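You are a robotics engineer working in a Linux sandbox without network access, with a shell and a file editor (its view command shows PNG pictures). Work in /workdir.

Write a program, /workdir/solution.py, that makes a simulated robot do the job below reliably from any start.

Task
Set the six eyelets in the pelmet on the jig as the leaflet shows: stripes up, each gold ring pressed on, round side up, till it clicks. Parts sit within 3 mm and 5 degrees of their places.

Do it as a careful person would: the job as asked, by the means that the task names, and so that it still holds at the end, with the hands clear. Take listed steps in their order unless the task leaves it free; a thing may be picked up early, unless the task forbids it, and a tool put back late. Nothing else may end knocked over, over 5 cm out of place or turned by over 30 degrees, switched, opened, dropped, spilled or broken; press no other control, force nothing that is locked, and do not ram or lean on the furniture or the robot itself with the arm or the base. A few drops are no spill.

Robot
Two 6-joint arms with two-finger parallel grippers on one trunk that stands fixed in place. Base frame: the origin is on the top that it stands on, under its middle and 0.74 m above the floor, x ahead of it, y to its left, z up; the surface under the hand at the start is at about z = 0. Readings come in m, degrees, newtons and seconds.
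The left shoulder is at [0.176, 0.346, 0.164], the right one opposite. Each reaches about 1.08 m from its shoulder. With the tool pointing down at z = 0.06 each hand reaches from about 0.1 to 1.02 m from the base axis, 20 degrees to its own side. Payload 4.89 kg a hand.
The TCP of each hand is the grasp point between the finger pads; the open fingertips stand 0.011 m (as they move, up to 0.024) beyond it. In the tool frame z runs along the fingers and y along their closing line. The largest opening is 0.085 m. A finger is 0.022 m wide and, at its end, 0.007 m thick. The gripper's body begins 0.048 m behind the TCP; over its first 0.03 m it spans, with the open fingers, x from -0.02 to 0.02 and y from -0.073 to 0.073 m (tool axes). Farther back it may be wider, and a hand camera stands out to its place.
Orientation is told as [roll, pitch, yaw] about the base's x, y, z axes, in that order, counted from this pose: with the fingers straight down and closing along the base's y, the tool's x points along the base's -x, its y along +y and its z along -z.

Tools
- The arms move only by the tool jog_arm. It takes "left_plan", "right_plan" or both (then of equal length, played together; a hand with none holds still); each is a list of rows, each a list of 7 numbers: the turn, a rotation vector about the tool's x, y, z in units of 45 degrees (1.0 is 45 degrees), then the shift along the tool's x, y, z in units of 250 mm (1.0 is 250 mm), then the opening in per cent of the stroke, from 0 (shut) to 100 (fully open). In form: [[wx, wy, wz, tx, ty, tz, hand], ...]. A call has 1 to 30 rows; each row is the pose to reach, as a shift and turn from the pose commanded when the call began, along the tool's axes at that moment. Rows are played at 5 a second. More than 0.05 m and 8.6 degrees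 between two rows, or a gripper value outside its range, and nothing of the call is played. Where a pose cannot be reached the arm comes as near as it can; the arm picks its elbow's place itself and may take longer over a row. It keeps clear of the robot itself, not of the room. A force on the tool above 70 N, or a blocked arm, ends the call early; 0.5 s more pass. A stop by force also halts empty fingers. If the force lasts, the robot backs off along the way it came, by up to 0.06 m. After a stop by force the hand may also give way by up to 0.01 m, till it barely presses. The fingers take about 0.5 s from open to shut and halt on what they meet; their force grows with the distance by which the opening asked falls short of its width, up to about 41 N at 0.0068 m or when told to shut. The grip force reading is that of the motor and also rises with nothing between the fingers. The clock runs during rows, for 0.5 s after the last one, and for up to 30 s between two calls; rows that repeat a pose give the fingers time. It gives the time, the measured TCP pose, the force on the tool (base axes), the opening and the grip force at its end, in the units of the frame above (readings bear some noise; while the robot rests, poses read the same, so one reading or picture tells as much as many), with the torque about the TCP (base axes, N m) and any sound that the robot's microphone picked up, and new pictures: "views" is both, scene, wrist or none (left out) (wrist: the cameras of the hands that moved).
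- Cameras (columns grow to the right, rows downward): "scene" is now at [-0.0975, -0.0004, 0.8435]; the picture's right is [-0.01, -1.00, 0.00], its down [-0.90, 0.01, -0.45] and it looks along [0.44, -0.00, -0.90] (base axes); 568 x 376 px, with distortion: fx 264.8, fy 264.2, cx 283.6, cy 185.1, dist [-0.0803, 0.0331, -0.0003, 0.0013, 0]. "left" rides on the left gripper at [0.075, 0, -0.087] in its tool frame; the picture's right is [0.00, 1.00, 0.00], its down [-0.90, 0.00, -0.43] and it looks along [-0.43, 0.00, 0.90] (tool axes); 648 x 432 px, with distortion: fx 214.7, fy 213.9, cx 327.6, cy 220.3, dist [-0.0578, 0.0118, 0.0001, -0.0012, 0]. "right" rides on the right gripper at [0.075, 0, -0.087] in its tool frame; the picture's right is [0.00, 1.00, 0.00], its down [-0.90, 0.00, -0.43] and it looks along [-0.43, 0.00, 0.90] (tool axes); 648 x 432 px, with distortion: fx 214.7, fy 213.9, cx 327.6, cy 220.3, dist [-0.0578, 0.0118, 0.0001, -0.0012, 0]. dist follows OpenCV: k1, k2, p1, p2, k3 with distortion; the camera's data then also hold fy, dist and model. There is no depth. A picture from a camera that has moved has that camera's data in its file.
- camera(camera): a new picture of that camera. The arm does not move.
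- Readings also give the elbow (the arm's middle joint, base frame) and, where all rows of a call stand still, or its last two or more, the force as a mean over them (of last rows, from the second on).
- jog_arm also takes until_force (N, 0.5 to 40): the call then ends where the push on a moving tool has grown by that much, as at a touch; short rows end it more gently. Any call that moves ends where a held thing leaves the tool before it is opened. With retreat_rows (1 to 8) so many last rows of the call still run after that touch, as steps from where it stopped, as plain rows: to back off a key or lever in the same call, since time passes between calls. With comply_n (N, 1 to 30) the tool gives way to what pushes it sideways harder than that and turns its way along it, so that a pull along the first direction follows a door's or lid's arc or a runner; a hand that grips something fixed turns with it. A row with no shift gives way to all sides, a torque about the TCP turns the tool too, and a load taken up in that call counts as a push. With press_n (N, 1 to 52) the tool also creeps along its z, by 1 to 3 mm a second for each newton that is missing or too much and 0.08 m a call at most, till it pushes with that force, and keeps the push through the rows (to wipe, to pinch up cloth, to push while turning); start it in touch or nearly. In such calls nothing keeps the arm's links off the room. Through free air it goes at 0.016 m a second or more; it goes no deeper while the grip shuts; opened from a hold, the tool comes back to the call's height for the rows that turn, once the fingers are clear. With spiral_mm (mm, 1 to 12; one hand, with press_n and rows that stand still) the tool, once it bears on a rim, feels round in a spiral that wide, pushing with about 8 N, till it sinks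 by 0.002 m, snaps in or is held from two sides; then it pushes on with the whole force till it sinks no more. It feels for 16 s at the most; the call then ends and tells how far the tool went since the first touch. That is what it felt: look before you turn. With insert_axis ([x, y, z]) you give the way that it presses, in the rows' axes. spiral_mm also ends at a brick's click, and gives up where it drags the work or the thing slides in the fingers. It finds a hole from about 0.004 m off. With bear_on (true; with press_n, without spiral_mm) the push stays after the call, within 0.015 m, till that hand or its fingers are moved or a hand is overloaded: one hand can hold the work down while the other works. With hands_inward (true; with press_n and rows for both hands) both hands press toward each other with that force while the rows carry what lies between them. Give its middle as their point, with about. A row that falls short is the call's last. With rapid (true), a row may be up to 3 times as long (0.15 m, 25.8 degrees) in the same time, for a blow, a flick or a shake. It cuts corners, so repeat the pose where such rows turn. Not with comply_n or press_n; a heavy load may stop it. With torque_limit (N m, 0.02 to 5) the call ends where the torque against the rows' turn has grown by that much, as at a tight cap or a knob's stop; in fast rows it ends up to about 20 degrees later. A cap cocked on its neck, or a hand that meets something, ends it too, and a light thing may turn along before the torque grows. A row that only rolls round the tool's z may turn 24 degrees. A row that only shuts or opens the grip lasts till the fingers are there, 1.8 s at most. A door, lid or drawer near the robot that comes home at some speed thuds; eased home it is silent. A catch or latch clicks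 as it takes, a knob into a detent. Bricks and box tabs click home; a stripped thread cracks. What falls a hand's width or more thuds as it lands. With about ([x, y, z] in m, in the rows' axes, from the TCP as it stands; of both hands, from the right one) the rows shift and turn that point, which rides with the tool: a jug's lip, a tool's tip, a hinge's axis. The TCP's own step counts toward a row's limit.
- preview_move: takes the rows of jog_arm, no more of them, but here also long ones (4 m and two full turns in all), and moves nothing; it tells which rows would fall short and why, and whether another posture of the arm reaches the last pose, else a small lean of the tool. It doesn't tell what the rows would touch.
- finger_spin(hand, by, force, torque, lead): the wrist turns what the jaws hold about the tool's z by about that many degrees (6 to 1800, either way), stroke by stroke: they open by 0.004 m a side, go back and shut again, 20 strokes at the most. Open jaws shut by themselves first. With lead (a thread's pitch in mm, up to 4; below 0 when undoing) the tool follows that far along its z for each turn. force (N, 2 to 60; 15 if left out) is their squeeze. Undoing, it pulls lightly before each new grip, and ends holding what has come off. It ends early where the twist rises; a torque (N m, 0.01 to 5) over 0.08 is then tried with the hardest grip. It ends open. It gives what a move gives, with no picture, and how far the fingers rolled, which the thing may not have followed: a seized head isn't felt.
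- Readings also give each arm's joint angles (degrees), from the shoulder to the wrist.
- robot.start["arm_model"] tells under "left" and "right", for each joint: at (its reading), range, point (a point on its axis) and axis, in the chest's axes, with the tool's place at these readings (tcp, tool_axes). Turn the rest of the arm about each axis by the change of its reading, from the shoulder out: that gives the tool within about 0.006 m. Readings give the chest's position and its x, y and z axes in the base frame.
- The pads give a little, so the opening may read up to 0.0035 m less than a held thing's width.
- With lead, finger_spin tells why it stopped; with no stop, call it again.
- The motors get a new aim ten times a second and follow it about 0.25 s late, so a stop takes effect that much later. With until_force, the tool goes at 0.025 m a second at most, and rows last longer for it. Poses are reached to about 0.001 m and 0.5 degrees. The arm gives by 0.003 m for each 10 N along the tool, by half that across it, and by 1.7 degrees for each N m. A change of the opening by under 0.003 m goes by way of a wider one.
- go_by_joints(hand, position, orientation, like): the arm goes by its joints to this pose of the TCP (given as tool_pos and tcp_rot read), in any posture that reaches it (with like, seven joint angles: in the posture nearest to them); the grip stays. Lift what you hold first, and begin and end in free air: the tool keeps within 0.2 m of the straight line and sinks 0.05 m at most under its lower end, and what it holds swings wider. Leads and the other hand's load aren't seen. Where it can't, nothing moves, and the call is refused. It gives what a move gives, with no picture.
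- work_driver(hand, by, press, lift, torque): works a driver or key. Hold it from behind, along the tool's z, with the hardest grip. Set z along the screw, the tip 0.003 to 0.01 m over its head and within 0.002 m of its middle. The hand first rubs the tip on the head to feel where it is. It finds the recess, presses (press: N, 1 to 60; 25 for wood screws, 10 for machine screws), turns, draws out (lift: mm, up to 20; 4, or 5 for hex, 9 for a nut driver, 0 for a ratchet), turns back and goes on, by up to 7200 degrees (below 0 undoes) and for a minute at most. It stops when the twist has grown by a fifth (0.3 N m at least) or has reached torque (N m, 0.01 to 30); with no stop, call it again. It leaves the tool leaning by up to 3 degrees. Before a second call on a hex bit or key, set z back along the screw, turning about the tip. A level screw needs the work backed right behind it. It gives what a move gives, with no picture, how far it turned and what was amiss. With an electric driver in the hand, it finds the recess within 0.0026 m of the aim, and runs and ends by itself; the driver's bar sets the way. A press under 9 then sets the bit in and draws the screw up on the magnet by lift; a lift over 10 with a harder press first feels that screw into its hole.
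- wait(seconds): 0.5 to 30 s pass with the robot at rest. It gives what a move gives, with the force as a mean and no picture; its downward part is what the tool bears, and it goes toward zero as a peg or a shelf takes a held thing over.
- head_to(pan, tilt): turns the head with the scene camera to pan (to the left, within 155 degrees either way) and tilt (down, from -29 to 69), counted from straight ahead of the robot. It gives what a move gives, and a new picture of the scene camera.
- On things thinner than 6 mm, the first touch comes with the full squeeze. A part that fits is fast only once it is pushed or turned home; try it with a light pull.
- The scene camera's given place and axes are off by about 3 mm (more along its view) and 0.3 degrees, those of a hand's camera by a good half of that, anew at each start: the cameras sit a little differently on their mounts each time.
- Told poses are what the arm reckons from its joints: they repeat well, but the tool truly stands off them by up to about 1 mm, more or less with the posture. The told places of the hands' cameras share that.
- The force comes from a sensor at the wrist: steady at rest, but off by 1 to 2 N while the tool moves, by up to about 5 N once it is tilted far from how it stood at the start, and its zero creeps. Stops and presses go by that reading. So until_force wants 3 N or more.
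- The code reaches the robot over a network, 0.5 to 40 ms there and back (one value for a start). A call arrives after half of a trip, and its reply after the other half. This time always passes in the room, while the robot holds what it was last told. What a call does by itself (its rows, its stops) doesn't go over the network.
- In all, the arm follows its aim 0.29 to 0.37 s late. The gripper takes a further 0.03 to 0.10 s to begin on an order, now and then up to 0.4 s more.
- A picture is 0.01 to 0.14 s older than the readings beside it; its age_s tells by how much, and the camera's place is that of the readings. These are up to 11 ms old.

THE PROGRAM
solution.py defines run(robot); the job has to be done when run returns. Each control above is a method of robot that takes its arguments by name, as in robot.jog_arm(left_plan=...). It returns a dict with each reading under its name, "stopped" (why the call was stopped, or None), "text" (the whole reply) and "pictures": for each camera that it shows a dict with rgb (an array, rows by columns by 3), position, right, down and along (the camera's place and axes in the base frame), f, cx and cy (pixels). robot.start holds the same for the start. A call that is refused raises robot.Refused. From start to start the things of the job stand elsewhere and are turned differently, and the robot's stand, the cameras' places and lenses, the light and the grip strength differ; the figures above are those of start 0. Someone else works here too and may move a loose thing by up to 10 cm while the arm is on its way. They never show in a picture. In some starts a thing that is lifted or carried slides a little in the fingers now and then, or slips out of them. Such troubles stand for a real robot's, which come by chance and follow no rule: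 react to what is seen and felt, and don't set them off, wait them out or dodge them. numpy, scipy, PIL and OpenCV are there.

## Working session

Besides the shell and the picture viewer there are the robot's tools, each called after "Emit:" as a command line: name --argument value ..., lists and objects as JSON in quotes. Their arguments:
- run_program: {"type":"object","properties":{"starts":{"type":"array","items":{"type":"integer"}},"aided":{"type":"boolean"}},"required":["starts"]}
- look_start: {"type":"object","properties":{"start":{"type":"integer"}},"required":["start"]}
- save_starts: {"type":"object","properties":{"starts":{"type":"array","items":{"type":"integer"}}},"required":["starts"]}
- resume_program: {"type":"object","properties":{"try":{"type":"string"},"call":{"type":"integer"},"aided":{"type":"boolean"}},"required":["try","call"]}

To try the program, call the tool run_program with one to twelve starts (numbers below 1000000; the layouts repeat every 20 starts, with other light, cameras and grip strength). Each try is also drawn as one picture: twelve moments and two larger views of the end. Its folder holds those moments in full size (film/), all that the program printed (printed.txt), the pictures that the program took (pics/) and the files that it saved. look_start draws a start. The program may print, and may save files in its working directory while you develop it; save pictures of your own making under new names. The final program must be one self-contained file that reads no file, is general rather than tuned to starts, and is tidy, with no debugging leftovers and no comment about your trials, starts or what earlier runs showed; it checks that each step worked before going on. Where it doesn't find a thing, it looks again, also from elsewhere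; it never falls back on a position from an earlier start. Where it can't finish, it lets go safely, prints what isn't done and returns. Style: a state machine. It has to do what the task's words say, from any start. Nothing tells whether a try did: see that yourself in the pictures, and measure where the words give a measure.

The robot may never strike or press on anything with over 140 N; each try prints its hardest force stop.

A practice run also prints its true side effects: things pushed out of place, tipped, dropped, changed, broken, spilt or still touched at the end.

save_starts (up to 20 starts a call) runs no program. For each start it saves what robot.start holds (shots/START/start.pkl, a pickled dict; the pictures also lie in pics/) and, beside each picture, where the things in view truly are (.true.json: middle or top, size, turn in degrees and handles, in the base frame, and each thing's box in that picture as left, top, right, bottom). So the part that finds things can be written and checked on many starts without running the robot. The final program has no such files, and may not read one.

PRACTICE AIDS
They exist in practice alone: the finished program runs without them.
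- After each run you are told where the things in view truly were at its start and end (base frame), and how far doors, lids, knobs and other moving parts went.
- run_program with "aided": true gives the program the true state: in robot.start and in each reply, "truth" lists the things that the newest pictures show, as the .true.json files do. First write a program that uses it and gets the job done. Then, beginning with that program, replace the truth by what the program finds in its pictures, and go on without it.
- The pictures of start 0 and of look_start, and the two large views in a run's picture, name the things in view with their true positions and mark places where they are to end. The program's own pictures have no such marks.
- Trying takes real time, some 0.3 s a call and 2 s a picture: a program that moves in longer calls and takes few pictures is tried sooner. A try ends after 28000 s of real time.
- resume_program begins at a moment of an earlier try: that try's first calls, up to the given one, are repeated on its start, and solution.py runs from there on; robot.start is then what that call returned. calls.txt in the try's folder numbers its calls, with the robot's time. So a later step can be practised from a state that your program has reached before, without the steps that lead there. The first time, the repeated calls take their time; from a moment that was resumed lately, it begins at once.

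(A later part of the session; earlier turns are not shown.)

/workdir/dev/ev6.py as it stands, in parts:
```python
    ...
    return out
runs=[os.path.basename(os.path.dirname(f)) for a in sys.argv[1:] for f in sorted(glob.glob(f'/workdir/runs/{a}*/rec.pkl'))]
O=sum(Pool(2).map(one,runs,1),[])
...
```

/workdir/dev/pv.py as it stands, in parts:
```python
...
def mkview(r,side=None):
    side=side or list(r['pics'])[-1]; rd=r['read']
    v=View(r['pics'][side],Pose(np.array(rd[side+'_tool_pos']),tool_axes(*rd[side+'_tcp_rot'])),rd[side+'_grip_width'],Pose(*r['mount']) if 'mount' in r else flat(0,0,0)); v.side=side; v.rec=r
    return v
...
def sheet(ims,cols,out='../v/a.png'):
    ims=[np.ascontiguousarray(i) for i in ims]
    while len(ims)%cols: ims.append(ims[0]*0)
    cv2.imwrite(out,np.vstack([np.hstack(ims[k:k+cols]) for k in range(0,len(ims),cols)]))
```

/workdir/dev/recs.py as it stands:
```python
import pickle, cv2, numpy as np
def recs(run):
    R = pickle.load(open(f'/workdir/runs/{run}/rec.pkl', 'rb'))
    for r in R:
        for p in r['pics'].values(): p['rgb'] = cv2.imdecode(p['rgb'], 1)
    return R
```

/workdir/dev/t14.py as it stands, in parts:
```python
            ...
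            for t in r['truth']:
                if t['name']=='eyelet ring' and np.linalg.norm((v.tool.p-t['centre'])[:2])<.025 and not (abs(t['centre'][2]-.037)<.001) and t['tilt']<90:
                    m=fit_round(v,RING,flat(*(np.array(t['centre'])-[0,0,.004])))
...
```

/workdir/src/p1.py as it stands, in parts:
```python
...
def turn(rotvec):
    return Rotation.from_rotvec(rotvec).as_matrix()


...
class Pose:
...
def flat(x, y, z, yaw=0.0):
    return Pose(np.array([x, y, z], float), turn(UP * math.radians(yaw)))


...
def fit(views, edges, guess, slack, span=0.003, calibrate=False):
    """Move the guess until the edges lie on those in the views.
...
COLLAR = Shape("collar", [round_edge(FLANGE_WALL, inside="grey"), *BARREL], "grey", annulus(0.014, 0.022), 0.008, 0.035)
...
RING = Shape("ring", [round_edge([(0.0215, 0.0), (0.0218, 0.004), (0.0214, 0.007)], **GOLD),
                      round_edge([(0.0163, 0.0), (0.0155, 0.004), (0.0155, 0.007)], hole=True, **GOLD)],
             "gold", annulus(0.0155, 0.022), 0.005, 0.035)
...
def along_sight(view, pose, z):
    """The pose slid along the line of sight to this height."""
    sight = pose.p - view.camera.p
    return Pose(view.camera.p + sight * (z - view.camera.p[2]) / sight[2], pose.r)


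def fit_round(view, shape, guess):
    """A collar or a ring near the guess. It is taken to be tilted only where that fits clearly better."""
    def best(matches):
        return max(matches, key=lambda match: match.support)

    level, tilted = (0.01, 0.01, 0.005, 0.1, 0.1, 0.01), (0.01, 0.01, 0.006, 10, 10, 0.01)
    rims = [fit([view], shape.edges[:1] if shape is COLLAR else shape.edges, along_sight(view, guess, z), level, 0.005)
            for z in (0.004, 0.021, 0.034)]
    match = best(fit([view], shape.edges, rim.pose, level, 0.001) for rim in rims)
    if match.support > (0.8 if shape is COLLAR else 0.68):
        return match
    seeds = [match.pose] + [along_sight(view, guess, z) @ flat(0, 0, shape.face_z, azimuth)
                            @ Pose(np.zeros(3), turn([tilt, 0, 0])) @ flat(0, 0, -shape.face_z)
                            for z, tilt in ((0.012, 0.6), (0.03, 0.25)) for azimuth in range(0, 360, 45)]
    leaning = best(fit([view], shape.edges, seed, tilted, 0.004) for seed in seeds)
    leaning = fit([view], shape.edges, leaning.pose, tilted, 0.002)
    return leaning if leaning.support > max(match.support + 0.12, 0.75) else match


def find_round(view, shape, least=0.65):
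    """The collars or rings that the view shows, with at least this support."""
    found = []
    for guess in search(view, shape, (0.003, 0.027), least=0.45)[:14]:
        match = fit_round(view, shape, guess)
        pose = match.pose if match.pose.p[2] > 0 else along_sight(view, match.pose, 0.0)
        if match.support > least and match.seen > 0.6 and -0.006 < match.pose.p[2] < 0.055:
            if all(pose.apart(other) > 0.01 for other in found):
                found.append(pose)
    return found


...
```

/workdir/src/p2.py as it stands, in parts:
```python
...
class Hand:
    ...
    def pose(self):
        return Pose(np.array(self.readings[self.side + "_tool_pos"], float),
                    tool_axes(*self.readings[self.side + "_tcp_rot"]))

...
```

```bash
cd /workdir && cat dev/lg.sh; grep -n "" runs/032_start118/log.txt | sed -n '/ring6/,$p' | head -75 | cut -c1-230 | sed 's/^[0-9]*://'
```

```text
#!/bin/bash
# lg.sh run from to
awk -v a=$2 -v b=$3 '{ if ($1+0>0) n=$1+0; if (n>=a && n<=b) print }' /workdir/runs/$1/log.txt | sed "s/jog_ //; s/{'views': 'wrist'}//; s/{}//; s/'until_force'/uf/; s/; the commanded pose is now the measured one//; s/, /,/g" | cut -c1-230
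184 t306.7 check_barrel:ring6 jog_ {'views': 'wrist'} r [0.2751, 0.1863, 0.0838] [-0.1, 29.8, 29.8] w0.0609 F[1.8, 0.1, 1.6] g0.1  PIC68
OFFSET ring 6 [ -0.3 -14.    0. ]
185 t310.6 find_part:ring6 jog_ {'views': 'wrist'} r [0.3392, -0.3402, 0.1117] [-0.1, 30.0, -0.1] w0.0609 F[1.5, -0.2, 2.5] g0.1  PIC69
186 t310.6 pick_part:ring6 prev {} r [0.3392, -0.3402, 0.1117] [-0.1, 30.0, -0.1] w0.0609 F[1.5, -0.2, 2.5] g0.1 
187 t313.9 pick_part:ring6 jog_ {'views': 'wrist'} r [0.2845, -0.2941, 0.0766] [0.1, 30.1, 73.6] w0.0648 F[1.5, 1.5, -0.2] g0.1  PIC70
188 t317.0 pick_part:ring6 jog_ {'until_force': 5.0} r [0.2844, -0.2944, 0.0306] [0.0, 30.1, 73.5] w0.0567 F[-0.1, 1.1, 3.3] g0.0 
189 t318.2 pick_part:ring6 jog_ {} r [0.2844, -0.2944, 0.0306] [0.0, 30.1, 73.5] w0.0327 F[0.9, 1.3, 0.3] g0.0 
190 t319.5 pick_part:ring6 jog_ {} r [0.2844, -0.2943, 0.0307] [0.0, 30.1, 73.5] w0.0567 F[1.2, 1.9, 0.6] g0.4 
SETBACK the fingers did not close on it
191 t320.5 recover:ring6 jog_ {} r [0.2844, -0.2943, 0.0307] [0.0, 30.1, 73.5] w0.0567 F[1.2, 1.8, 0.8] g0.1 
192 t320.5 recover:ring6 prev {} r [0.2844, -0.2943, 0.0307] [0.0, 30.1, 73.5] w0.0567 F[1.2, 1.8, 0.8] g0.1 
193 t321.9 recover:ring6 jog_ {} r [0.2845, -0.2945, 0.1102] [0.0, 30.1, 73.5] w0.0567 F[1.5, 1.4, -0.8] g0.1 
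194 t325.6 check_barrel:ring6 jog_ {'views': 'wrist'} r [0.2735, 0.1861, 0.0852] [0.0, 30.0, 30.0] w0.0609 F[1.7, 0.1, 1.8] g0.1  PIC71
195 t329.5 find_part:ring6 jog_ {'views': 'wrist'} r [0.3408, -0.3391, 0.109] [0.0, 30.0, -0.1] w0.0609 F[1.4, -0.2, 2.7] g0.0  PIC72
196 t329.5 pick_part:ring6 prev {} r [0.3408, -0.3391, 0.109] [0.0, 30.0, -0.1] w0.0609 F[1.4, -0.2, 2.7] g0.0 
197 t332.7 pick_part:ring6 jog_ {'views': 'wrist'} r [0.2977, -0.2332, 0.0731] [-14.5, 35.1, 60.3] w0.0648 F[1.2, 2.0, -0.8] g0.1  PIC73
198 t336.0 pick_part:ring6 jog_ {'until_force': 5.0} r [0.2924, -0.2488, 0.039] [-4.0, -7.8, 66.3] w0.0567 F[0.6, -0.5, 0.4] g0.1 ["right hand out of reach, approached as far as the arm can: row 11 (row 11: the arm would meet 
199 t337.2 pick_part:ring6 jog_ {} r [0.2934, -0.249, 0.0419] [-3.9, -7.8, 66.1] w0.0375 F[0.2, -0.9, 9.0] g16.2 
200 t339.9 pick_part:ring6 jog_ {} r [0.2944, -0.2489, 0.045] [-3.7, -7.8, 65.9] w0.0564 F[0.1, -0.1, -0.2] g0.0 
SETBACK the fingers did not close on it
201 t341.0 recover:ring6 jog_ {} r [0.2944, -0.2489, 0.045] [-3.7, -7.8, 65.9] w0.0564 F[-0.1, -0.1, 0.0] g0.0 
202 t341.0 recover:ring6 prev {} r [0.2944, -0.2489, 0.045] [-3.7, -7.8, 65.9] w0.0564 F[-0.1, -0.1, 0.0] g0.0 
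203 t342.2 recover:ring6 jog_ {} r [0.2914, -0.2487, 0.1048] [-4.4, -8.0, 66.0] w0.0564 F[0.1, -0.2, -0.1] g0.0 
204 t345.5 check_barrel:ring6 jog_ {'views': 'wrist'} r [0.2736, 0.1862, 0.0841] [0.2, 30.3, 30.2] w0.0603 F[1.6, 0.2, 2.0] g0.0  PIC74
205 t349.4 find_part:ring6 jog_ {'views': 'wrist'} r [0.34, -0.3406, 0.1103] [0.0, 29.9, -0.1] w0.0603 F[1.0, -0.2, 2.6] g0.1  PIC75
206 t349.4 pick_part:ring6 prev {} r [0.34, -0.3406, 0.1103] [0.0, 29.9, -0.1] w0.0603 F[1.0, -0.2, 2.6] g0.1 
207 t353.1 pick_part:ring6 jog_ {'views': 'wrist'} r [0.2979, -0.2315, 0.0734] [-7.5, 51.0, 76.6] w0.0645 F[0.8, 2.4, -0.7] g0.0  PIC76
208 t356.1 pick_part:ring6 jog_ {'until_force': 5.0} r [0.2988, -0.2386, 0.031] [-0.1, 29.9, 81.1] w0.0564 F[1.2, 1.9, -0.6] g0.0 
209 t357.7 pick_part:ring6 jog_ {} r [0.2988, -0.2385, 0.031] [-0.1, 29.9, 81.1] w0.0444 F[1.4, 1.9, -0.1] g38.6 
210 t361.1 set_part:ring6 jog_ {'views': 'wrist'} r [0.2739, 0.1861, 0.0706] [0.1, 30.0, 29.9] w0.0444 F[1.6, 0.2, 1.2] g37.8  PIC77
SETBACK it is no longer in the fingers
211 t362.2 recover:ring6 jog_ {} r [0.2739, 0.1862, 0.0705] [0.1, 30.0, 29.9] w0.0444 F[2.0, 0.2, 1.1] g38.4 
212 t365.3 recover:ring6 jog_ {} r [0.2992, -0.2379, 0.0805] [0.1, 29.9, 81.1] w0.0444 F[1.0, 1.5, -0.7] g38.0 
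213 t369.6 recover:ring6 jog_ {'until_force': 4.0} r [0.2993, -0.2379, 0.0316] [0.0, 29.9, 81.6] w0.0444 F[1.6, 1.4, -0.4] g38.6 
   FEEL recover:ring6 [  28.3 -427.1  -23.2] held [-7.3  0.  21.3] click False
214 t370.8 recover:ring6 jog_ {} r [0.2993, -0.2379, 0.0316] [0.0, 29.9, 81.6] w0.0588 F[1.3, 1.2, -0.6] g0.0 
215 t370.8 recover:ring6 prev {} r [0.2993, -0.2379, 0.0316] [0.0, 29.9, 81.6] w0.0588 F[1.3, 1.2, -0.6] g0.0 
216 t372.0 recover:ring6 jog_ {} r [0.299, -0.2382, 0.1099] [0.0, 29.8, 81.6] w0.0588 F[0.9, 1.3, -0.7] g0.1 
217 t375.3 check_barrel:ring6 jog_ {'views': 'wrist'} r [0.2764, 0.1864, 0.0834] [0.0, 30.3, 29.9] w0.06 F[1.6, 0.3, 1.4] g0.0  PIC78
218 t379.2 find_part:ring6 jog_ {'views': 'wrist'} r [0.3385, -0.3395, 0.1114] [-0.4, 29.9, -0.4] w0.06 F[1.2, -0.2, 2.7] g0.0  PIC79
219 t379.2 pick_part:ring6 prev {} r [0.3385, -0.3395, 0.1114] [-0.4, 29.9, -0.4] w0.06 F[1.2, -0.2, 2.7] g0.0 
220 t382.9 pick_part:ring6 jog_ {'views': 'wrist'} r [0.3001, -0.231, 0.0736] [-8.6, 50.8, 75.7] w0.0639 F[0.9, 2.4, -0.5] g0.1  PIC80
221 t386.0 pick_part:ring6 jog_ {'until_force': 5.0} r [0.3085, -0.2341, 0.0313] [21.3, 38.2, 93.0] w0.0561 F[1.5, 2.0, 0.6] g0.1 
222 t387.2 pick_part:ring6 jog_ {} r [0.3085, -0.2341, 0.0313] [21.3, 38.1, 93.0] w0.0327 F[1.9, 1.5, 1.0] g0.1 
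223 t388.5 pick_part:ring6 jog_ {} r [0.3085, -0.2341, 0.0313] [21.3, 38.1, 93.0] w0.0561 F[1.5, 1.8, 0.6] g0.1 
SETBACK the fingers did not close on it
224 t389.5 recover:ring6 jog_ {} r [0.3085, -0.2341, 0.0313] [21.3, 38.1, 93.0] w0.0561 F[1.8, 1.8, 0.8] g0.1 
225 t389.5 recover:ring6 prev {} r [0.3085, -0.2341, 0.0313] [21.3, 38.1, 93.0] w0.0561 F[1.8, 1.8, 0.8] g0.1 
226 t390.7 recover:ring6 jog_ {} r [0.3079, -0.2346, 0.1102] [21.2, 38.0, 93.0] w0.0561 F[2.0, 1.2, 0.5] g0.1 
227 t394.0 check_barrel:ring6 jog_ {'views': 'wrist'} r [0.2739, 0.1869, 0.0842] [-0.3, 30.0, 30.0] w0.06 F[1.8, 0.0, 1.4] g0.1  PIC81
228 t397.9 find_part:ring6 jog_ {'views': 'wrist'} r [0.3392, -0.3407, 0.109] [0.2, 30.2, 0.0] w0.06 F[1.6, -0.3, 2.3] g0.0  PIC82
229 t397.9 pick_part:ring6 prev {} r [0.3392, -0.3407, 0.109] [0.2, 30.2, 0.0] w0.06 F[1.6, -0.3, 2.3] g0.0 
230 t401.6 pick_part:ring6 jog_ {'views': 'wrist'} r [0.2959, -0.2333, 0.0733] [-7.0, 36.6, 78.5] w0.0639 F[1.1, 2.2, -1.1] g0.0  PIC83
231 t405.6 pick_part:ring6 jog_ {'until_force': 5.0} r [0.2955, -0.2499, 0.0291] [1.3, -7.2, 81.3] w0.0561 F[0.3, -0.4, 2.0] g0.2 
232 t406.5 pick_part:ring6 jog_ {} r [0.2954, -0.2496, 0.0302] [1.2, -7.3, 81.3] w0.0561 F[0.4, -0.3, 0.7] g0.1 
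233 t407.7 pick_part:ring6 jog_ {} r [0.2957, -0.2498, 0.0313] [1.4, -7.2, 81.3] w0.0444 F[-0.2, -0.9, 4.7] g40.5 
234 t411.4 set_part:ring6 jog_ {'views': 'wrist'} r [0.2702, 0.1867, 0.0739] [0.0, 14.8, 30.1] w0.0441 F[1.4, -0.7, 4.6] g40.6  PIC84
SETBACK it is no longer in the fingers
235 t412.5 recover:ring6 jog_ {} r [0.2701, 0.1868, 0.0739] [0.1, 14.8, 30.1] w0.0441 F[0.8, -0.9, 4.7] g40.2 
236 t415.5 recover:ring6 jog_ {} r [0.2969, -0.2415, 0.084] [-0.1, 14.9, 81.6] w0.0441 F[0.8, 1.2, -0.5] g40.0 
237 t419.8 recover:ring6 jog_ {'until_force': 4.0} r [0.2976, -0.2417, 0.0359] [0.0, 15.0, 81.6] w0.0441 F[1.2, 0.9, -0.6] g40.1 
   FEEL recover:ring6 [  26.4 -428.4  -22.5] held [-4.6  0.  25.3] click False
238 t421.0 recover:ring6 jog_ {} r [0.2976, -0.2417, 0.0358] [0.0, 15.0, 81.6] w0.0588 F[0.9, 0.9, -0.4] g0.1 
239 t421.0 recover:ring6 prev {} r [0.2976, -0.2417, 0.0358] [0.0, 15.0, 81.6] w0.0588 F[0.9, 0.9, -0.4] g0.1 
240 t422.3 recover:ring6 jog_ {} r [0.2969, -0.2412, 0.1104] [-0.1, 14.9, 81.6] w0.0588 F[0.7, 0.9, -0.7] g0.0 
241 t425.5 check_barrel:ring6 jog_ {'views': 'wrist'} r [0.275, 0.1861, 0.0828] [-0.1, 30.2, 30.0] w0.06 F[1.2, 0.8, 1.4] g0.0  PIC85
242 t429.4 find_part:ring6 jog_ {'views': 'wrist'} r [0.339, -0.3396, 0.1112] [-0.4, 30.0, -0.2] w0.06 F[1.6, -0.4, 2.8] g0.1  PIC86
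243 t429.4 pick_part:ring6 prev {} r [0.339, -0.3396, 0.1112] [-0.4, 30.0, -0.2] w0.06 F[1.6, -0.4, 2.8] g0.1 
244 t432.7 pick_part:ring6 jog_ {'views': 'wrist'} r [0.3106, -0.2326, 0.0717] [-2.5, 59.5, 63.3] w0.0639 F[1.2, 2.3, 1.4] g0.0  PIC87
245 t435.5 pick_part:ring6 jog_ {'until_force': 5.0} r [0.3029, -0.2273, 0.051] [-37.5, 50.1, 38.2] w0.0561 F[0.7, 3.3, 0.9] g0.2 
SETBACK the fingers met something on the way down
246 t436.5 recover:ring6 jog_ {} r [0.3029, -0.2273, 0.0511] [-37.7, 50.1, 38.0] w0.0561 F[0.0, 3.1, 0.3] g0.3 
247 t436.5 recover:ring6 prev {} r [0.3029, -0.2273, 0.0511] [-37.7, 50.1, 38.0] w0.0561 F[0.0, 3.1, 0.3] g0.3 
248 t437.5 recover:ring6 jog_ {} r [0.303, -0.227, 0.1105] [-37.7, 49.9, 38.1] w0.0561 F[1.0, 3.0, -0.7] g0.0 
249 t440.8 check_barrel:ring6 jog_ {'views': 'wrist'} r [0.276, 0.1863, 0.0835] [-0.1, 30.1, 29.7] w0.06 F[1.9, 0.4, 1.8] g0.1  PIC88
```

```bash
cd /workdir/dev && cat > t15.py <<'E'
from pv import *
R=recs('032_start118'); ims=[]
for r in R:
    if 180<r['n']<265:
        v=mkview(r)
        T=r['truth']
        print(r['n'],r['tag'],[(t['name'][-6:],np.round(np.array(t['centre'])*1e3),t['yaw'],t['tilt']) for t in T if t['name'].endswith(('pelmet','jig','front ring tray')) or (t['name']=='eyelet ring' and t['centre'][1]>-.32 and t['centre'][0]>.24)])
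        if r['tag'].startswith(('pick','set')):
            im=cv2.resize(np.clip(v.rgb[::-1,::-1,::-1],0,255).astype(np.uint8),None,fx=.66,fy=.66,interpolation=cv2.INTER_AREA); cv2.putText(im,str(r['n']),(4,20),0,.7,(0,255,255),2); ims.append(im)
sheet(ims[:9],3)
E
python t15.py | sed 's/array//g'
```

```text
183 check_sheet:pelmet [('pelmet', ([242.,  11.,  31.]), -90.0, 0), ('t ring', ([ 282., -284.,    9.]), -87.0, 0), ('ng jig', ([245.,  10.,  19.]), -90.0, 0)]
184 check_barrel:ring6 [('pelmet', ([242.,  11.,  31.]), -90.0, 0), ('t ring', ([ 282., -284.,    9.]), -87.0, 0), ('ng jig', ([245.,  10.,  19.]), -90.0, 0)]
185 find_part:ring6 [('pelmet', ([242.,  11.,  31.]), -90.0, 0), ('t ring', ([ 282., -284.,    9.]), -87.0, 0), ('g tray', ([ 251., -359.,    5.]), -87.0, 0)]
187 pick_part:ring6 [('pelmet', ([242.,  11.,  31.]), -90.0, 0), ('t ring', ([ 282., -284.,    9.]), -87.0, 0), ('g tray', ([ 251., -359.,    5.]), -87.0, 0)]
194 check_barrel:ring6 [('pelmet', ([242.,  11.,  31.]), -90.0, 0), ('t ring', ([ 296., -242.,   13.]), -40.0, 24), ('ng jig', ([245.,  10.,  19.]), -90.0, 0)]
195 find_part:ring6 [('pelmet', ([242.,  11.,  31.]), -90.0, 0), ('t ring', ([ 296., -242.,   13.]), -40.0, 24), ('g tray', ([ 251., -359.,    5.]), -87.0, 0)]
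197 pick_part:ring6 [('pelmet', ([242.,  11.,  31.]), -90.0, 0), ('t ring', ([ 296., -242.,   13.]), -40.0, 24), ('g tray', ([ 251., -359.,    5.]), -87.0, 0)]
204 check_barrel:ring6 [('pelmet', ([242.,  11.,  31.]), -90.0, 0), ('t ring', ([ 297., -242.,   13.]), -40.0, 21), ('ng jig', ([245.,  10.,  19.]), -90.0, 0)]
205 find_part:ring6 [('pelmet', ([242.,  11.,  31.]), -90.0, 0), ('t ring', ([ 297., -242.,   13.]), -40.0, 21), ('g tray', ([ 251., -359.,    5.]), -87.0, 0)]
207 pick_part:ring6 [('pelmet', ([242.,  11.,  31.]), -90.0, 0), ('t ring', ([ 297., -242.,   13.]), -40.0, 21), ('g tray', ([ 251., -359.,    5.]), -87.0, 0)]
210 set_part:ring6 [('pelmet', ([243.,  13.,  31.]), -89.0, 0), ('t ring', ([271., 184.,  53.]), -89.0, 30), ('ng jig', ([246.,  13.,  19.]), -89.0, 0)]
217 check_barrel:ring6 [('pelmet', ([243.,  13.,  31.]), -89.0, 0), ('t ring', ([ 299., -241.,   12.]), -38.0, 22), ('ng jig', ([246.,  13.,  19.]), -89.0, 0)]
218 find_part:ring6 [('pelmet', ([243.,  13.,  31.]), -89.0, 0), ('t ring', ([ 299., -241.,   12.]), -38.0, 22), ('g tray', ([ 251., -360.,    5.]), -87.0, 0)]
220 pick_part:ring6 [('pelmet', ([243.,  13.,  31.]), -89.0, 0), ('t ring', ([ 299., -241.,   12.]), -38.0, 22), ('g tray', ([ 251., -360.,    5.]), -87.0, 0)]
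227 check_barrel:ring6 [('pelmet', ([243.,  13.,  31.]), -89.0, 0), ('t ring', ([ 295., -242.,   12.]), -43.0, 22), ('ng jig', ([246.,  13.,  19.]), -89.0, 0)]
228 find_part:ring6 [('pelmet', ([243.,  13.,  31.]), -89.0, 0), ('t ring', ([ 295., -242.,   12.]), -43.0, 22), ('g tray', ([ 249., -361.,    5.]), -86.0, 0)]
230 pick_part:ring6 [('pelmet', ([243.,  13.,  31.]), -89.0, 0), ('t ring', ([ 295., -242.,   12.]), -43.0, 22), ('g tray', ([ 249., -361.,    5.]), -86.0, 0)]
234 set_part:ring6 [('pelmet', ([243.,  17.,  31.]), -89.0, 0), ('t ring', ([271., 187.,  55.]), -90.0, 39), ('ng jig', ([246.,  16.,  19.]), -89.0, 0)]
241 check_barrel:ring6 [('pelmet', ([243.,  17.,  31.]), -89.0, 0), ('t ring', ([ 303., -245.,   11.]), -49.0, 18), ('ng jig', ([246.,  16.,  19.]), -89.0, 0)]
242 find_part:ring6 [('pelmet', ([243.,  17.,  31.]), -89.0, 0), ('t ring', ([ 303., -245.,   11.]), -49.0, 18), ('g tray', ([ 247., -361.,    5.]), -85.0, 0)]
244 pick_part:ring6 [('pelmet', ([243.,  17.,  31.]), -89.0, 0), ('t ring', ([ 303., -245.,   11.]), -49.0, 18), ('g tray', ([ 247., -361.,    5.]), -85.0, 0)]
249 check_barrel:ring6 [('pelmet', ([243.,  17.,  31.]), -89.0, 0), ('t ring', ([ 303., -245.,   11.]), -49.0, 18), ('ng jig', ([246.,  16.,  19.]), -89.0, 0)]
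250 find_part:ring6 [('pelmet', ([243.,  17.,  31.]), -89.0, 0), ('t ring', ([ 303., -245.,   11.]), -49.0, 18), ('g tray', ([ 247., -361.,    5.]), -85.0, 0)]
252 pick_part:ring6 [('pelmet', ([243.,  17.,  31.]), -89.0, 0), ('t ring', ([ 303., -245.,   11.]), -49.0, 18), ('g tray', ([ 247., -361.,    5.]), -85.0, 0)]
254 pick_part:ring6 [('pelmet', ([243.,  17.,  31.]), -89.0, 0), ('t ring', ([ 303., -245.,   11.]), -49.0, 18), ('g tray', ([ 247., -361.,    5.]), -85.0, 0)]
257 set_part:ring6 [('pelmet', ([243.,  17.,  31.]), -89.0, 0), ('t ring', ([270., 184.,  51.]), -95.0, 1), ('t ring', ([ 303., -245.,   11.]), -49.0, 18), ('ng jig', ([246.,  16.,  19.]), -89.0, 0)]
262 set_part:ring6 [('pelmet', ([243.,  17.,  31.]), -89.0, 0), ('t ring', ([270., 185.,  49.]), -95.0, 0), ('t ring', ([ 303., -245.,   11.]), -49.0, 18), ('ng jig', ([246.,  16.,  19.]), -89.0, 0)]
```

View /workdir/v/a.png

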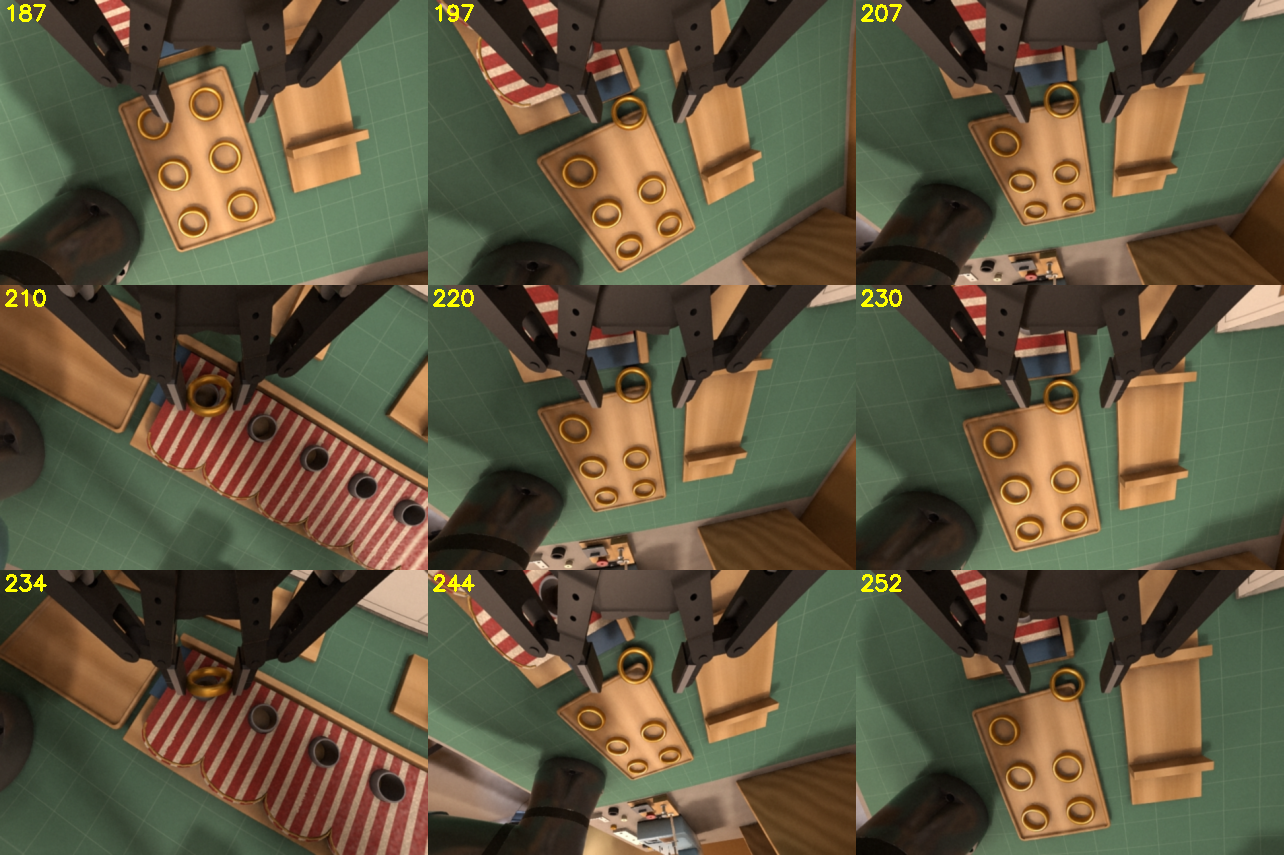

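```bash
cd /workdir/dev && cat > t16.py <<'E'
from pv import *
import time
def fit_round2(views, shape, guess):
    def best(matches):
        return max(matches, key=lambda match: match.support)
    view=views[-1]
    level, tilted = (0.01, 0.01, 0.005, 0.1, 0.1, 0.01), (0.01, 0.01, 0.006, 10, 10, 0.01)
    match=fit(views, shape.edges, flat(*guess.p), level, 0.003)
    seeds = [guess] + [along_sight(view, guess, z) @ flat(0, 0, shape.face_z, azimuth)
                            @ Pose(np.zeros(3), turn([tilt, 0, 0])) @ flat(0, 0, -shape.face_z)
                            for z, tilt in ((0.012, 0.5), (0.03, 0.25)) for azimuth in range(0, 360, 45)]
    leaning = best(fit(views, shape.edges, seed, tilted, 0.004) for seed in seeds)
    leaning = fit(views, shape.edges, leaning.pose, tilted, 0.002)
    return match,leaning
def azi(p): return round(math.degrees(math.atan2(p.r[1,2],p.r[0,2])))
for run in sys.argv[1:]:
    R=recs(run)
    for a,b in zip(R,R[1:]):
        if b['tag'].startswith('pick_part') and b['truth']:
            shape=RING if 'ring' in b['tag'] else COLLAR
            v=mkview(b)
            T=[t for t in b['truth'] if t['name']=='eyelet '+shape.name and np.linalg.norm((v.tool.p-t['centre'])[:2])<.03]
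            if not T: continue
            t=T[0]
            if t['tilt']<3: continue
            u=mkview(a)
            f=[p for p in find_round(v,shape,.5) if np.linalg.norm((p.p-t['centre'])[:2])<.015]
            if not f: print(run,b['n'],'none',t['tilt']); continue
            t0=time.time(); m,l=fit_round2([u,v],shape,f[0]); h=[0,0,.004 if shape is RING else .00925]
            e=lambda p:np.round((p(h)-t['centre'])*1e3,0)
            print(run[-7:],b['n'],shape.name,'true',t['tilt'],'| one',round(f[0].tilt),azi(f[0]),e(f[0]),'| level %.2f'%m.support,e(m.pose),'| two %.2f'%l.support,round(l.pose.tilt),azi(l.pose),e(l.pose),'%.1fs'%(time.time()-t0))
E
python t16.py 032_start118 027_start1 027_start3 021_start0 021_start1 021_start2 021_start3 020_start0 020_start1 020_start2
```

```text
tart118 197 ring true 24 | one 23 -124 [ 0. -1.  2.] | level 0.42 [ 1. -0.  1.] | two 0.74 24 96 [ 1. -0. -0.] 0.2s
tart118 207 ring true 21 | one 0 -83 [ 1. -1. -0.] | level 0.51 [ 1. -1. -0.] | two 0.71 21 93 [ 1. -1. -1.] 0.2s
tart118 220 ring true 22 | one 19 22 [2. 0. 4.] | level 0.48 [ 1. -0.  3.] | two 0.72 22 95 [ 1. -1. -0.] 0.2s
tart118 230 ring true 22 | one 22 -96 [ 1. -1.  3.] | level 0.35 [1. 0. 3.] | two 0.73 22 96 [ 1. -0. -0.] 0.2s
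tart118 244 ring true 18 | one 28 121 [1. 2. 6.] | level 0.48 [1. 0. 3.] | two 0.69 19 71 [ 1. -1. -1.] 0.2s
032_start118 252 none 18
032_start118 292 none 18
_start1 42 collar true 39 | one 37 91 [-0.  1.  0.] | level 0.34 [ 1. -6.  4.] | two 0.81 38 91 [-0.  1.  0.] 0.2s
_start1 90 collar true 23 | one 23 92 [-0. -0. -0.] | level 0.34 [-0. -3.  0.] | two 0.91 23 92 [-1.  0.  1.] 0.2s
_start1 245 ring true 10 | one 0 124 [-1. -0. -1.] | level 0.71 [-0. -0. -1.] | two 0.92 11 89 [-0.  0. -2.] 0.2s
_start1 278 ring true 9 | one 0 154 [-1. -0.  1.] | level 0.73 [-1. -0. -0.] | two 0.94 10 140 [-1.  0. -1.] 0.2s
_start1 303 ring true 8 | one 0 -99 [-1. -0.  0.] | level 0.68 [-1. -0.  1.] | two 0.89 7 -80 [-1.  0. -1.] 0.2s
_start1 337 ring true 159 | one 25 171 [-2.  3.  8.] | level 0.47 [0. 2. 5.] | two 0.65 21 90 [-1.  0.  0.] 0.2s
_start1 345 ring true 159 | one 25 50 [-1.  3.  9.] | level 0.42 [-1.  2.  5.] | two 0.63 22 89 [-1.  0.  0.] 0.2s
_start1 355 ring true 164 | one 19 76 [-2.  1.  7.] | level 0.47 [-1.  1.  3.] | two 0.74 16 89 [-1.  0.  1.] 0.2s
027_start1 366 none 164
027_start1 383 none 164
_start1 395 ring true 9 | one 0 78 [-1. -0. -2.] | level 0.76 [-1. -0. -1.] | two 0.94 8 87 [-1.  0. -0.] 0.2s
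_start1 418 ring true 164 | one 0 -33 [-2.  2.  8.] | level 0.42 [-1.  2.  2.] | two 0.64 16 91 [-0. -0.  2.] 0.2s
_start1 428 ring true 166 | one 0 -23 [-1. -0.  3.] | level 0.47 [-0.  1.  6.] | two 0.62 13 92 [-1. -0.  3.] 0.2s
_start3 67 collar true 8 | one 8 90 [0. 1. 1.] | level 0.62 [0. 2. 3.] | two 0.98 8 90 [0. 1. 1.] 0.2s
_start3 89 collar true 8 | one 8 -90 [-0.  1.  1.] | level 0.64 [-0. -0.  1.] | two 0.97 8 -93 [-0.  1.  0.] 0.2s
_start3 137 collar true 8 | one 8 -90 [-0.  0.  1.] | level 0.63 [-0. -1.  2.] | two 0.98 8 -93 [-0.  0.  1.] 0.2s
_start3 280 ring true 9 | one 0 -96 [-0.  2.  1.] | level 0.77 [-0.  2. -1.] | two 0.93 8 -69 [ 0.  2. -0.] 0.2s
_start3 289 ring true 9 | one 0 -119 [-1.  2. -1.] | level 0.88 [-1.  2. -2.] | two 0.96 7 -67 [-1.  2. -1.] 0.2s
_start3 322 ring true 10 | one 0 56 [ 0.  1. -3.] | level 0.72 [-0.  1. -2.] | two 0.95 10 73 [ 0.  2. -1.] 0.2s
027_start3 376 none 39
027_start3 383 none 39
027_start3 390 none 39
027_start3 397 none 39
_start3 404 ring true 39 | one 0 -72 [ 0. -2.  8.] | level 0.56 [ 0. -2.  7.] | two 0.79 46 -96 [-1. -0.  2.] 0.2s
_start0 28 collar true 8 | one 8 -92 [-1. -1.  1.] | level 0.61 [-1. -2.  1.] | two 0.98 8 -93 [-1. -1.  1.] 0.2s
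_start0 51 collar true 8 | one 7 -7 [-0. -1.  1.] | level 0.53 [ 1. -1.  2.] | two 0.88 8 -3 [-0. -1.  1.] 0.2s
_start0 74 collar true 11 | one 11 -90 [-1. -1.  1.] | level 0.49 [-1. -0.  0.] | two 0.86 11 -90 [-1. -1.  1.] 0.2s
_start0 120 collar true 7 | one 7 -91 [-1. -1.  1.] | level 0.62 [-1. -2.  0.] | two 0.94 7 -93 [-1. -1.  0.] 0.2s
_start0 128 collar true 7 | one 7 -93 [-1. -1.  0.] | level 0.61 [-0. -2. -0.] | two 0.96 7 -92 [-0. -1.  0.] 0.2s
_start0 248 ring true 9 | one 0 178 [-1. -1.  1.] | level 0.67 [-0. -1. -0.] | two 0.85 10 149 [-1. -1. -0.] 0.2s
_start0 280 ring true 9 | one 0 114 [-0. -1. -2.] | level 0.68 [ 0. -1. -2.] | two 0.83 13 67 [ 0. -0. -1.] 0.2s
_start0 312 ring true 9 | one 0 80 [-0. -1. -2.] | level 0.77 [-0. -1. -1.] | two 0.89 8 100 [-0. -1. -0.] 0.2s
_start0 344 ring true 10 | one 0 -146 [-0.  0. -2.] | level 0.73 [-0.  0. -3.] | two 0.82 10 -77 [-0. -0. -1.] 0.2s
_start1 28 collar true 7 | one 7 89 [-0.  1. -1.] | level 0.64 [-0.  1.  0.] | two 0.99 7 91 [-0.  1. -1.] 0.2s
_start1 52 collar true 31 | one 30 91 [-0.  0.  0.] | level 0.38 [-0. -1.  5.] | two 0.84 30 91 [-0.  1.  1.] 0.2s
_start1 99 collar true 40 | one 39 91 [-1.  0.  0.] | level 0.35 [-1. -7.  4.] | two 0.83 39 91 [-1.  1.  1.] 0.2s
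_start1 263 ring true 9 | one 0 119 [-1. -1.  0.] | level 0.78 [-1. -1. -0.] | two 0.92 10 93 [-1. -0. -1.] 0.2s
_start1 287 ring true 8 | one 0 153 [-0. -0.  0.] | level 0.74 [-0. -0. -0.] | two 0.96 10 136 [-0. -0. -1.] 0.2s
_start1 319 ring true 9 | one 0 -104 [-1.  0. -0.] | level 0.68 [-1.  0.  0.] | two 0.90 9 -81 [-1.  0. -1.] 0.2s
_start1 375 ring true 9 | one 0 136 [-0. -0. -2.] | level 0.79 [-0. -0. -1.] | two 0.94 9 126 [-0. -0. -1.] 0.2s
_start2 212 ring true 9 | one 0 82 [-0. -0. -2.] | level 0.83 [-0. -0. -1.] | two 0.95 8 94 [-0. -0. -0.] 0.2s
_start2 260 ring true 8 | one 0 148 [-0. -1.  0.] | level 0.77 [-0. -1.  0.] | two 0.95 10 129 [-1. -0. -1.] 0.2s
_start2 292 ring true 8 | one 0 67 [-1. -1. -2.] | level 0.85 [-1. -1. -1.] | two 0.98 7 90 [-1. -1. -1.] 0.2s
_start2 317 ring true 8 | one 0 34 [-0.  0.  2.] | level 0.68 [-0.  0. -1.] | two 0.78 19 -95 [-0. -1. -0.] 0.2s
_start2 326 ring true 6 | one 0 49 [-1. -1.  0.] | level 0.86 [-1. -1. -0.] | two 0.88 14 -100 [-1. -1.  1.] 0.2s
_start3 65 collar true 8 | one 7 180 [0. 1. 1.] | level 0.64 [-1.  1.  2.] | two 0.96 7 -178 [0. 1. 1.] 0.2s
_start3 131 collar true 8 | one 8 -90 [-1.  1.  1.] | level 0.64 [-1. -0.  2.] | two 0.96 7 -93 [-1.  1.  1.] 0.2s
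_start3 253 ring true 9 | one 0 -129 [-0.  2. -0.] | level 0.84 [ 0.  2. -2.] | two 0.95 7 -84 [-0.  1. -0.] 0.2s
_start3 285 ring true 10 | one 0 95 [ 0.  1. -2.] | level 0.67 [-0.  1. -1.] | two 0.92 10 89 [-0.  1. -2.] 0.2s
_start0 41 collar true 9 | one 8 -1 [-0. -1. -0.] | level 0.42 [ 1. -1.  1.] | two 0.84 9 1 [ 0. -1.  0.] 0.2s
_start0 43 collar true 9 | one 8 -5 [-0. -1. -1.] | level 0.59 [ 1. -1.  2.] | two 0.94 8 -2 [-0. -1. -1.] 0.2s
_start0 67 collar true 8 | one 7 -92 [-0. -1.  0.] | level 0.58 [-0. -2.  2.] | two 0.90 8 -93 [-0. -1.  1.] 0.2s
_start1 56 collar true 33 | one 31 92 [-0.  1. -0.] | level 0.36 [-0. -0.  7.] | two 0.78 31 92 [-0.  1.  1.] 0.2s
_start1 93 collar true 33 | one 31 91 [-0.  1.  0.] | level 0.36 [-0. -0.  7.] | two 0.80 31 91 [-0.  1.  0.] 0.2s
_start1 126 collar true 7 | one 7 89 [-0.  0. -0.] | level 0.60 [-0.  1.  1.] | two 0.86 7 90 [-1.  0.  1.] 0.2s
_start1 144 collar true 33 | one 31 91 [-1.  1. -0.] | level 0.37 [-0. -5. -0.] | two 0.81 30 90 [-1.  1.  1.] 0.2s
_start1 161 collar true 33 | one 31 90 [-1.  1. -0.] | level 0.39 [-0.  0.  7.] | two 0.81 31 91 [-1.  1. -0.] 0.2s
_start1 182 collar true 33 | one 30 91 [-1.  1. -0.] | level 0.37 [-1. -4. -1.] | two 0.81 30 91 [-1.  1.  1.] 0.2s
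_start2 89 collar true 7 | one 7 4 [-1.  0. -1.] | level 0.82 [-1.  1.  1.] | two 1.00 6 5 [-1.  0. -1.] 0.2s
_start2 113 collar true 11 | one 11 91 [-1.  0.  1.] | level 0.62 [-1.  2.  1.] | two 0.91 10 91 [-1.  1.  1.] 0.2s
_start2 247 ring true 9 | one 0 72 [ 1. -1. -3.] | level 0.88 [ 0. -1. -1.] | two 0.98 7 103 [ 0. -1. -1.] 0.2s
_start2 311 ring true 9 | one 0 -147 [ 0. -0. -1.] | level 0.84 [ 0. -1. -1.] | two 0.94 9 141 [ 0. -0. -1.] 0.2s
_start2 321 ring true 9 | one 0 -145 [-0. -1. -1.] | level 0.86 [-0. -1. -1.] | two 0.94 9 140 [-1. -1. -0.] 0.2s
_start2 346 ring true 10 | one 0 -158 [ 0.  0. -1.] | level 0.92 [ 0.  0. -2.] | two 0.96 8 -114 [ 0. -0. -1.] 0.2s
_start2 438 ring true 4 | one 0 34 [ 0.  0. -2.] | level 0.99 [ 0.  0. -3.] | two 0.99 3 24 [ 0.  0. -2.] 0.2s
_start2 489 ring true 4 | one 0 38 [-0. -1. -2.] | level 1.00 [-0. -1. -2.] | two 1.00 3 26 [-0. -1. -1.] 0.2s
_start2 535 ring true 4 | one 0 42 [-0. -1. -2.] | level 1.00 [-0. -1. -2.] | two 1.00 3 60 [-0. -1. -2.] 0.2s
```

```bash
cd /workdir/src && cp p1.py p1_v1.bak && cp p2.py p2_v1.bak && python - <<'E'
p=open('p1.py').read()
a=p.index('def fit_round('); b=p.index('def find_round(')
p=p[:a]+'''def fit_round(views, shape, guess):
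    """A collar or a ring near the guess. It is taken to be tilted only where that fits clearly better."""
    def best(matches):
        return max(matches, key=lambda match: match.support)

    view, rim = views[-1], shape.edges[:1] if shape is COLLAR else shape.edges
    level, tilted = (0.01, 0.01, 0.005, 0.1, 0.1, 0.01), (0.01, 0.01, 0.006, 10, 10, 0.01)
    rims = [fit(views, rim, along_sight(view, flat(*guess.p), z), level, 0.005) for z in (0.004, 0.021, 0.034)]
    match = best(fit(views, shape.edges, rim.pose, level, 0.001) for rim in rims)
    if match.support > (0.8 if shape is COLLAR else 0.68):
        return match
    seeds = [guess, match.pose] + [along_sight(view, flat(*guess.p), z) @ flat(0, 0, shape.face_z, azimuth)
                                   @ Pose(np.zeros(3), turn([tilt, 0, 0])) @ flat(0, 0, -shape.face_z)
                                   for z, tilt in ((0.012, 0.6), (0.03, 0.25)) for azimuth in range(0, 360, 45)]
    leaning = best(fit(views, shape.edges, seed, tilted, 0.004) for seed in seeds)
    leaning = fit(views, shape.edges, leaning.pose, tilted, 0.002)
    return leaning if leaning.support > max(match.support + 0.12, 0.6 if len(views) > 1 else 0.75) else match


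'''+p[b:]
p=p.replace("match = fit_round(view, shape, guess)","match = fit_round([view], shape, guess)")
open('p1.py','w').write(p)
E
cd ../dev; cat > t17.py <<'E'
from pv import *
import glob,os
out={'ring':[],'collar':[]}
runs=[os.path.basename(d) for a in sys.argv[1:] for d in sorted(glob.glob(f'/workdir/runs/{a}*'))]
for run in runs:
    R=recs(run)
    for a,b in zip(R,R[1:]):
        if b['tag'].startswith('pick_part') and b['truth'] and a['truth']:
            shape=RING if 'ring' in b['tag'] else COLLAR
            v=mkview(b)
            T=[t for t in b['truth'] if t['name']=='eyelet '+shape.name and np.linalg.norm((v.tool.p-t['centre'])[:2])<.03]
            if not T: continue
            t=T[0]
            if not any(np.linalg.norm(np.subtract(s['centre'],t['centre']))<.002 for s in a['truth']): continue
            u=mkview(a); h=[0,0,.004 if shape is RING else .00925]
            one=fit_round([v],shape,flat(*(np.round((np.array(t['centre'])-h)/.003)*.003)))
            two=fit_round([u,v],shape,one.pose)
            e=lambda p:(p(h)-t['centre'])*1e3
            if t['tilt']<1: out[shape.name].append([*e(one.pose),one.support,*e(two.pose),two.support,two.pose.tilt])
            if t['tilt']>12 or (t['tilt']<1 and two.pose.tilt>1): print(run[-8:],b['n'],shape.name,'true',t['tilt'],'one',round(one.pose.tilt),np.round(e(one.pose)),'two %.2f'%two.support,round(two.pose.tilt),np.round(e(two.pose)))
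for k,o in out.items():
    o=np.array(o)
    if len(o): print(k,len(o),'\nmean',o.mean(0),'\nstd ',o.std(0),'\nmin ',o.min(0),'\nmax ',o.max(0))
E
python t17.py 031 022 032_start118 027
```

```text
start118 197 ring true 24 one 23 [ 0. -1.  2.] two 0.75 24 [ 1. -0. -0.]
start118 207 ring true 21 one 0 [ 1. -1. -0.] two 0.69 21 [ 1. -1. -1.]
start118 220 ring true 22 one 19 [2. 0. 4.] two 0.73 22 [ 1. -1. -0.]
start118 230 ring true 22 one 22 [ 1. -1.  3.] two 0.74 22 [ 1. -0. -0.]
start118 244 ring true 18 one 28 [1. 2. 6.] two 0.70 19 [ 1. -0. -1.]
start118 252 ring true 18 one 0 [ 1. -1.  0.] two 0.74 19 [ 1. -1. -0.]
start118 292 ring true 18 one 0 [ 1. -1.  0.] two 0.74 19 [ 1. -1. -0.]
7_start1 42 collar true 39 one 37 [-0.  1.  0.] two 0.81 38 [-0.  1.  0.]
7_start1 90 collar true 23 one 23 [-0. -0. -0.] two 0.91 23 [-1.  0.  1.]
7_start1 337 ring true 159 one 25 [-2.  3.  8.] two 0.69 21 [-1.  0.  0.]
7_start1 345 ring true 159 one 25 [-1.  3.  9.] two 0.64 21 [-1.  0.  0.]
7_start1 355 ring true 164 one 19 [-2.  1.  7.] two 0.74 16 [-1.  0.  1.]
7_start1 366 ring true 164 one 0 [-1.  2. 11.] two 0.43 0 [-1.  1.  1.]
7_start1 383 ring true 164 one 0 [-2.  1.  8.] two 0.60 16 [-0. -0.  3.]
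7_start1 418 ring true 164 one 0 [-2.  2.  8.] two 0.65 16 [-0. -0.  2.]
7_start1 428 ring true 166 one 0 [-1. -0.  3.] two 0.62 13 [-1. -0.  3.]
7_start3 376 ring true 39 one 0 [  1.   8. -14.] two 0.71 49 [-0. -0.  1.]
7_start3 383 ring true 39 one 0 [  0.   8. -13.] two 0.68 48 [-0.  0.  0.]
7_start3 390 ring true 39 one 0 [-1. -2.  8.] two 0.74 47 [-1.  0.  1.]
7_start3 397 ring true 39 one 0 [-1.  3. -4.] two 0.69 48 [-1. -0.  2.]
7_start3 404 ring true 39 one 0 [ 0. -2.  8.] two 0.79 46 [-1. -0.  2.]
ring 150 
mean [-0.14  0.14 -0.29  0.95 -0.11  0.1  -0.57  0.94  0.01] 
std  [0.69 0.72 0.48 0.07 0.68 0.71 0.45 0.06 0.  ] 
min  [-1.65 -1.5  -1.24  0.72 -1.54 -1.56 -1.7   0.72  0.  ] 
max  [1.65 1.62 1.48 1.   1.64 1.62 0.74 1.   0.03]
collar 168 
mean [0.19 0.07 0.05 0.9  0.04 0.09 0.96 0.89 0.01] 
std  [0.55 0.65 0.55 0.1  0.56 0.66 0.45 0.06 0.  ] 
min  [-0.94 -1.71 -1.58  0.56 -1.05 -1.51 -0.35  0.66  0.  ] 
max  [1.62 1.8  1.73 1.   1.4  1.89 2.09 0.99 0.02]
```

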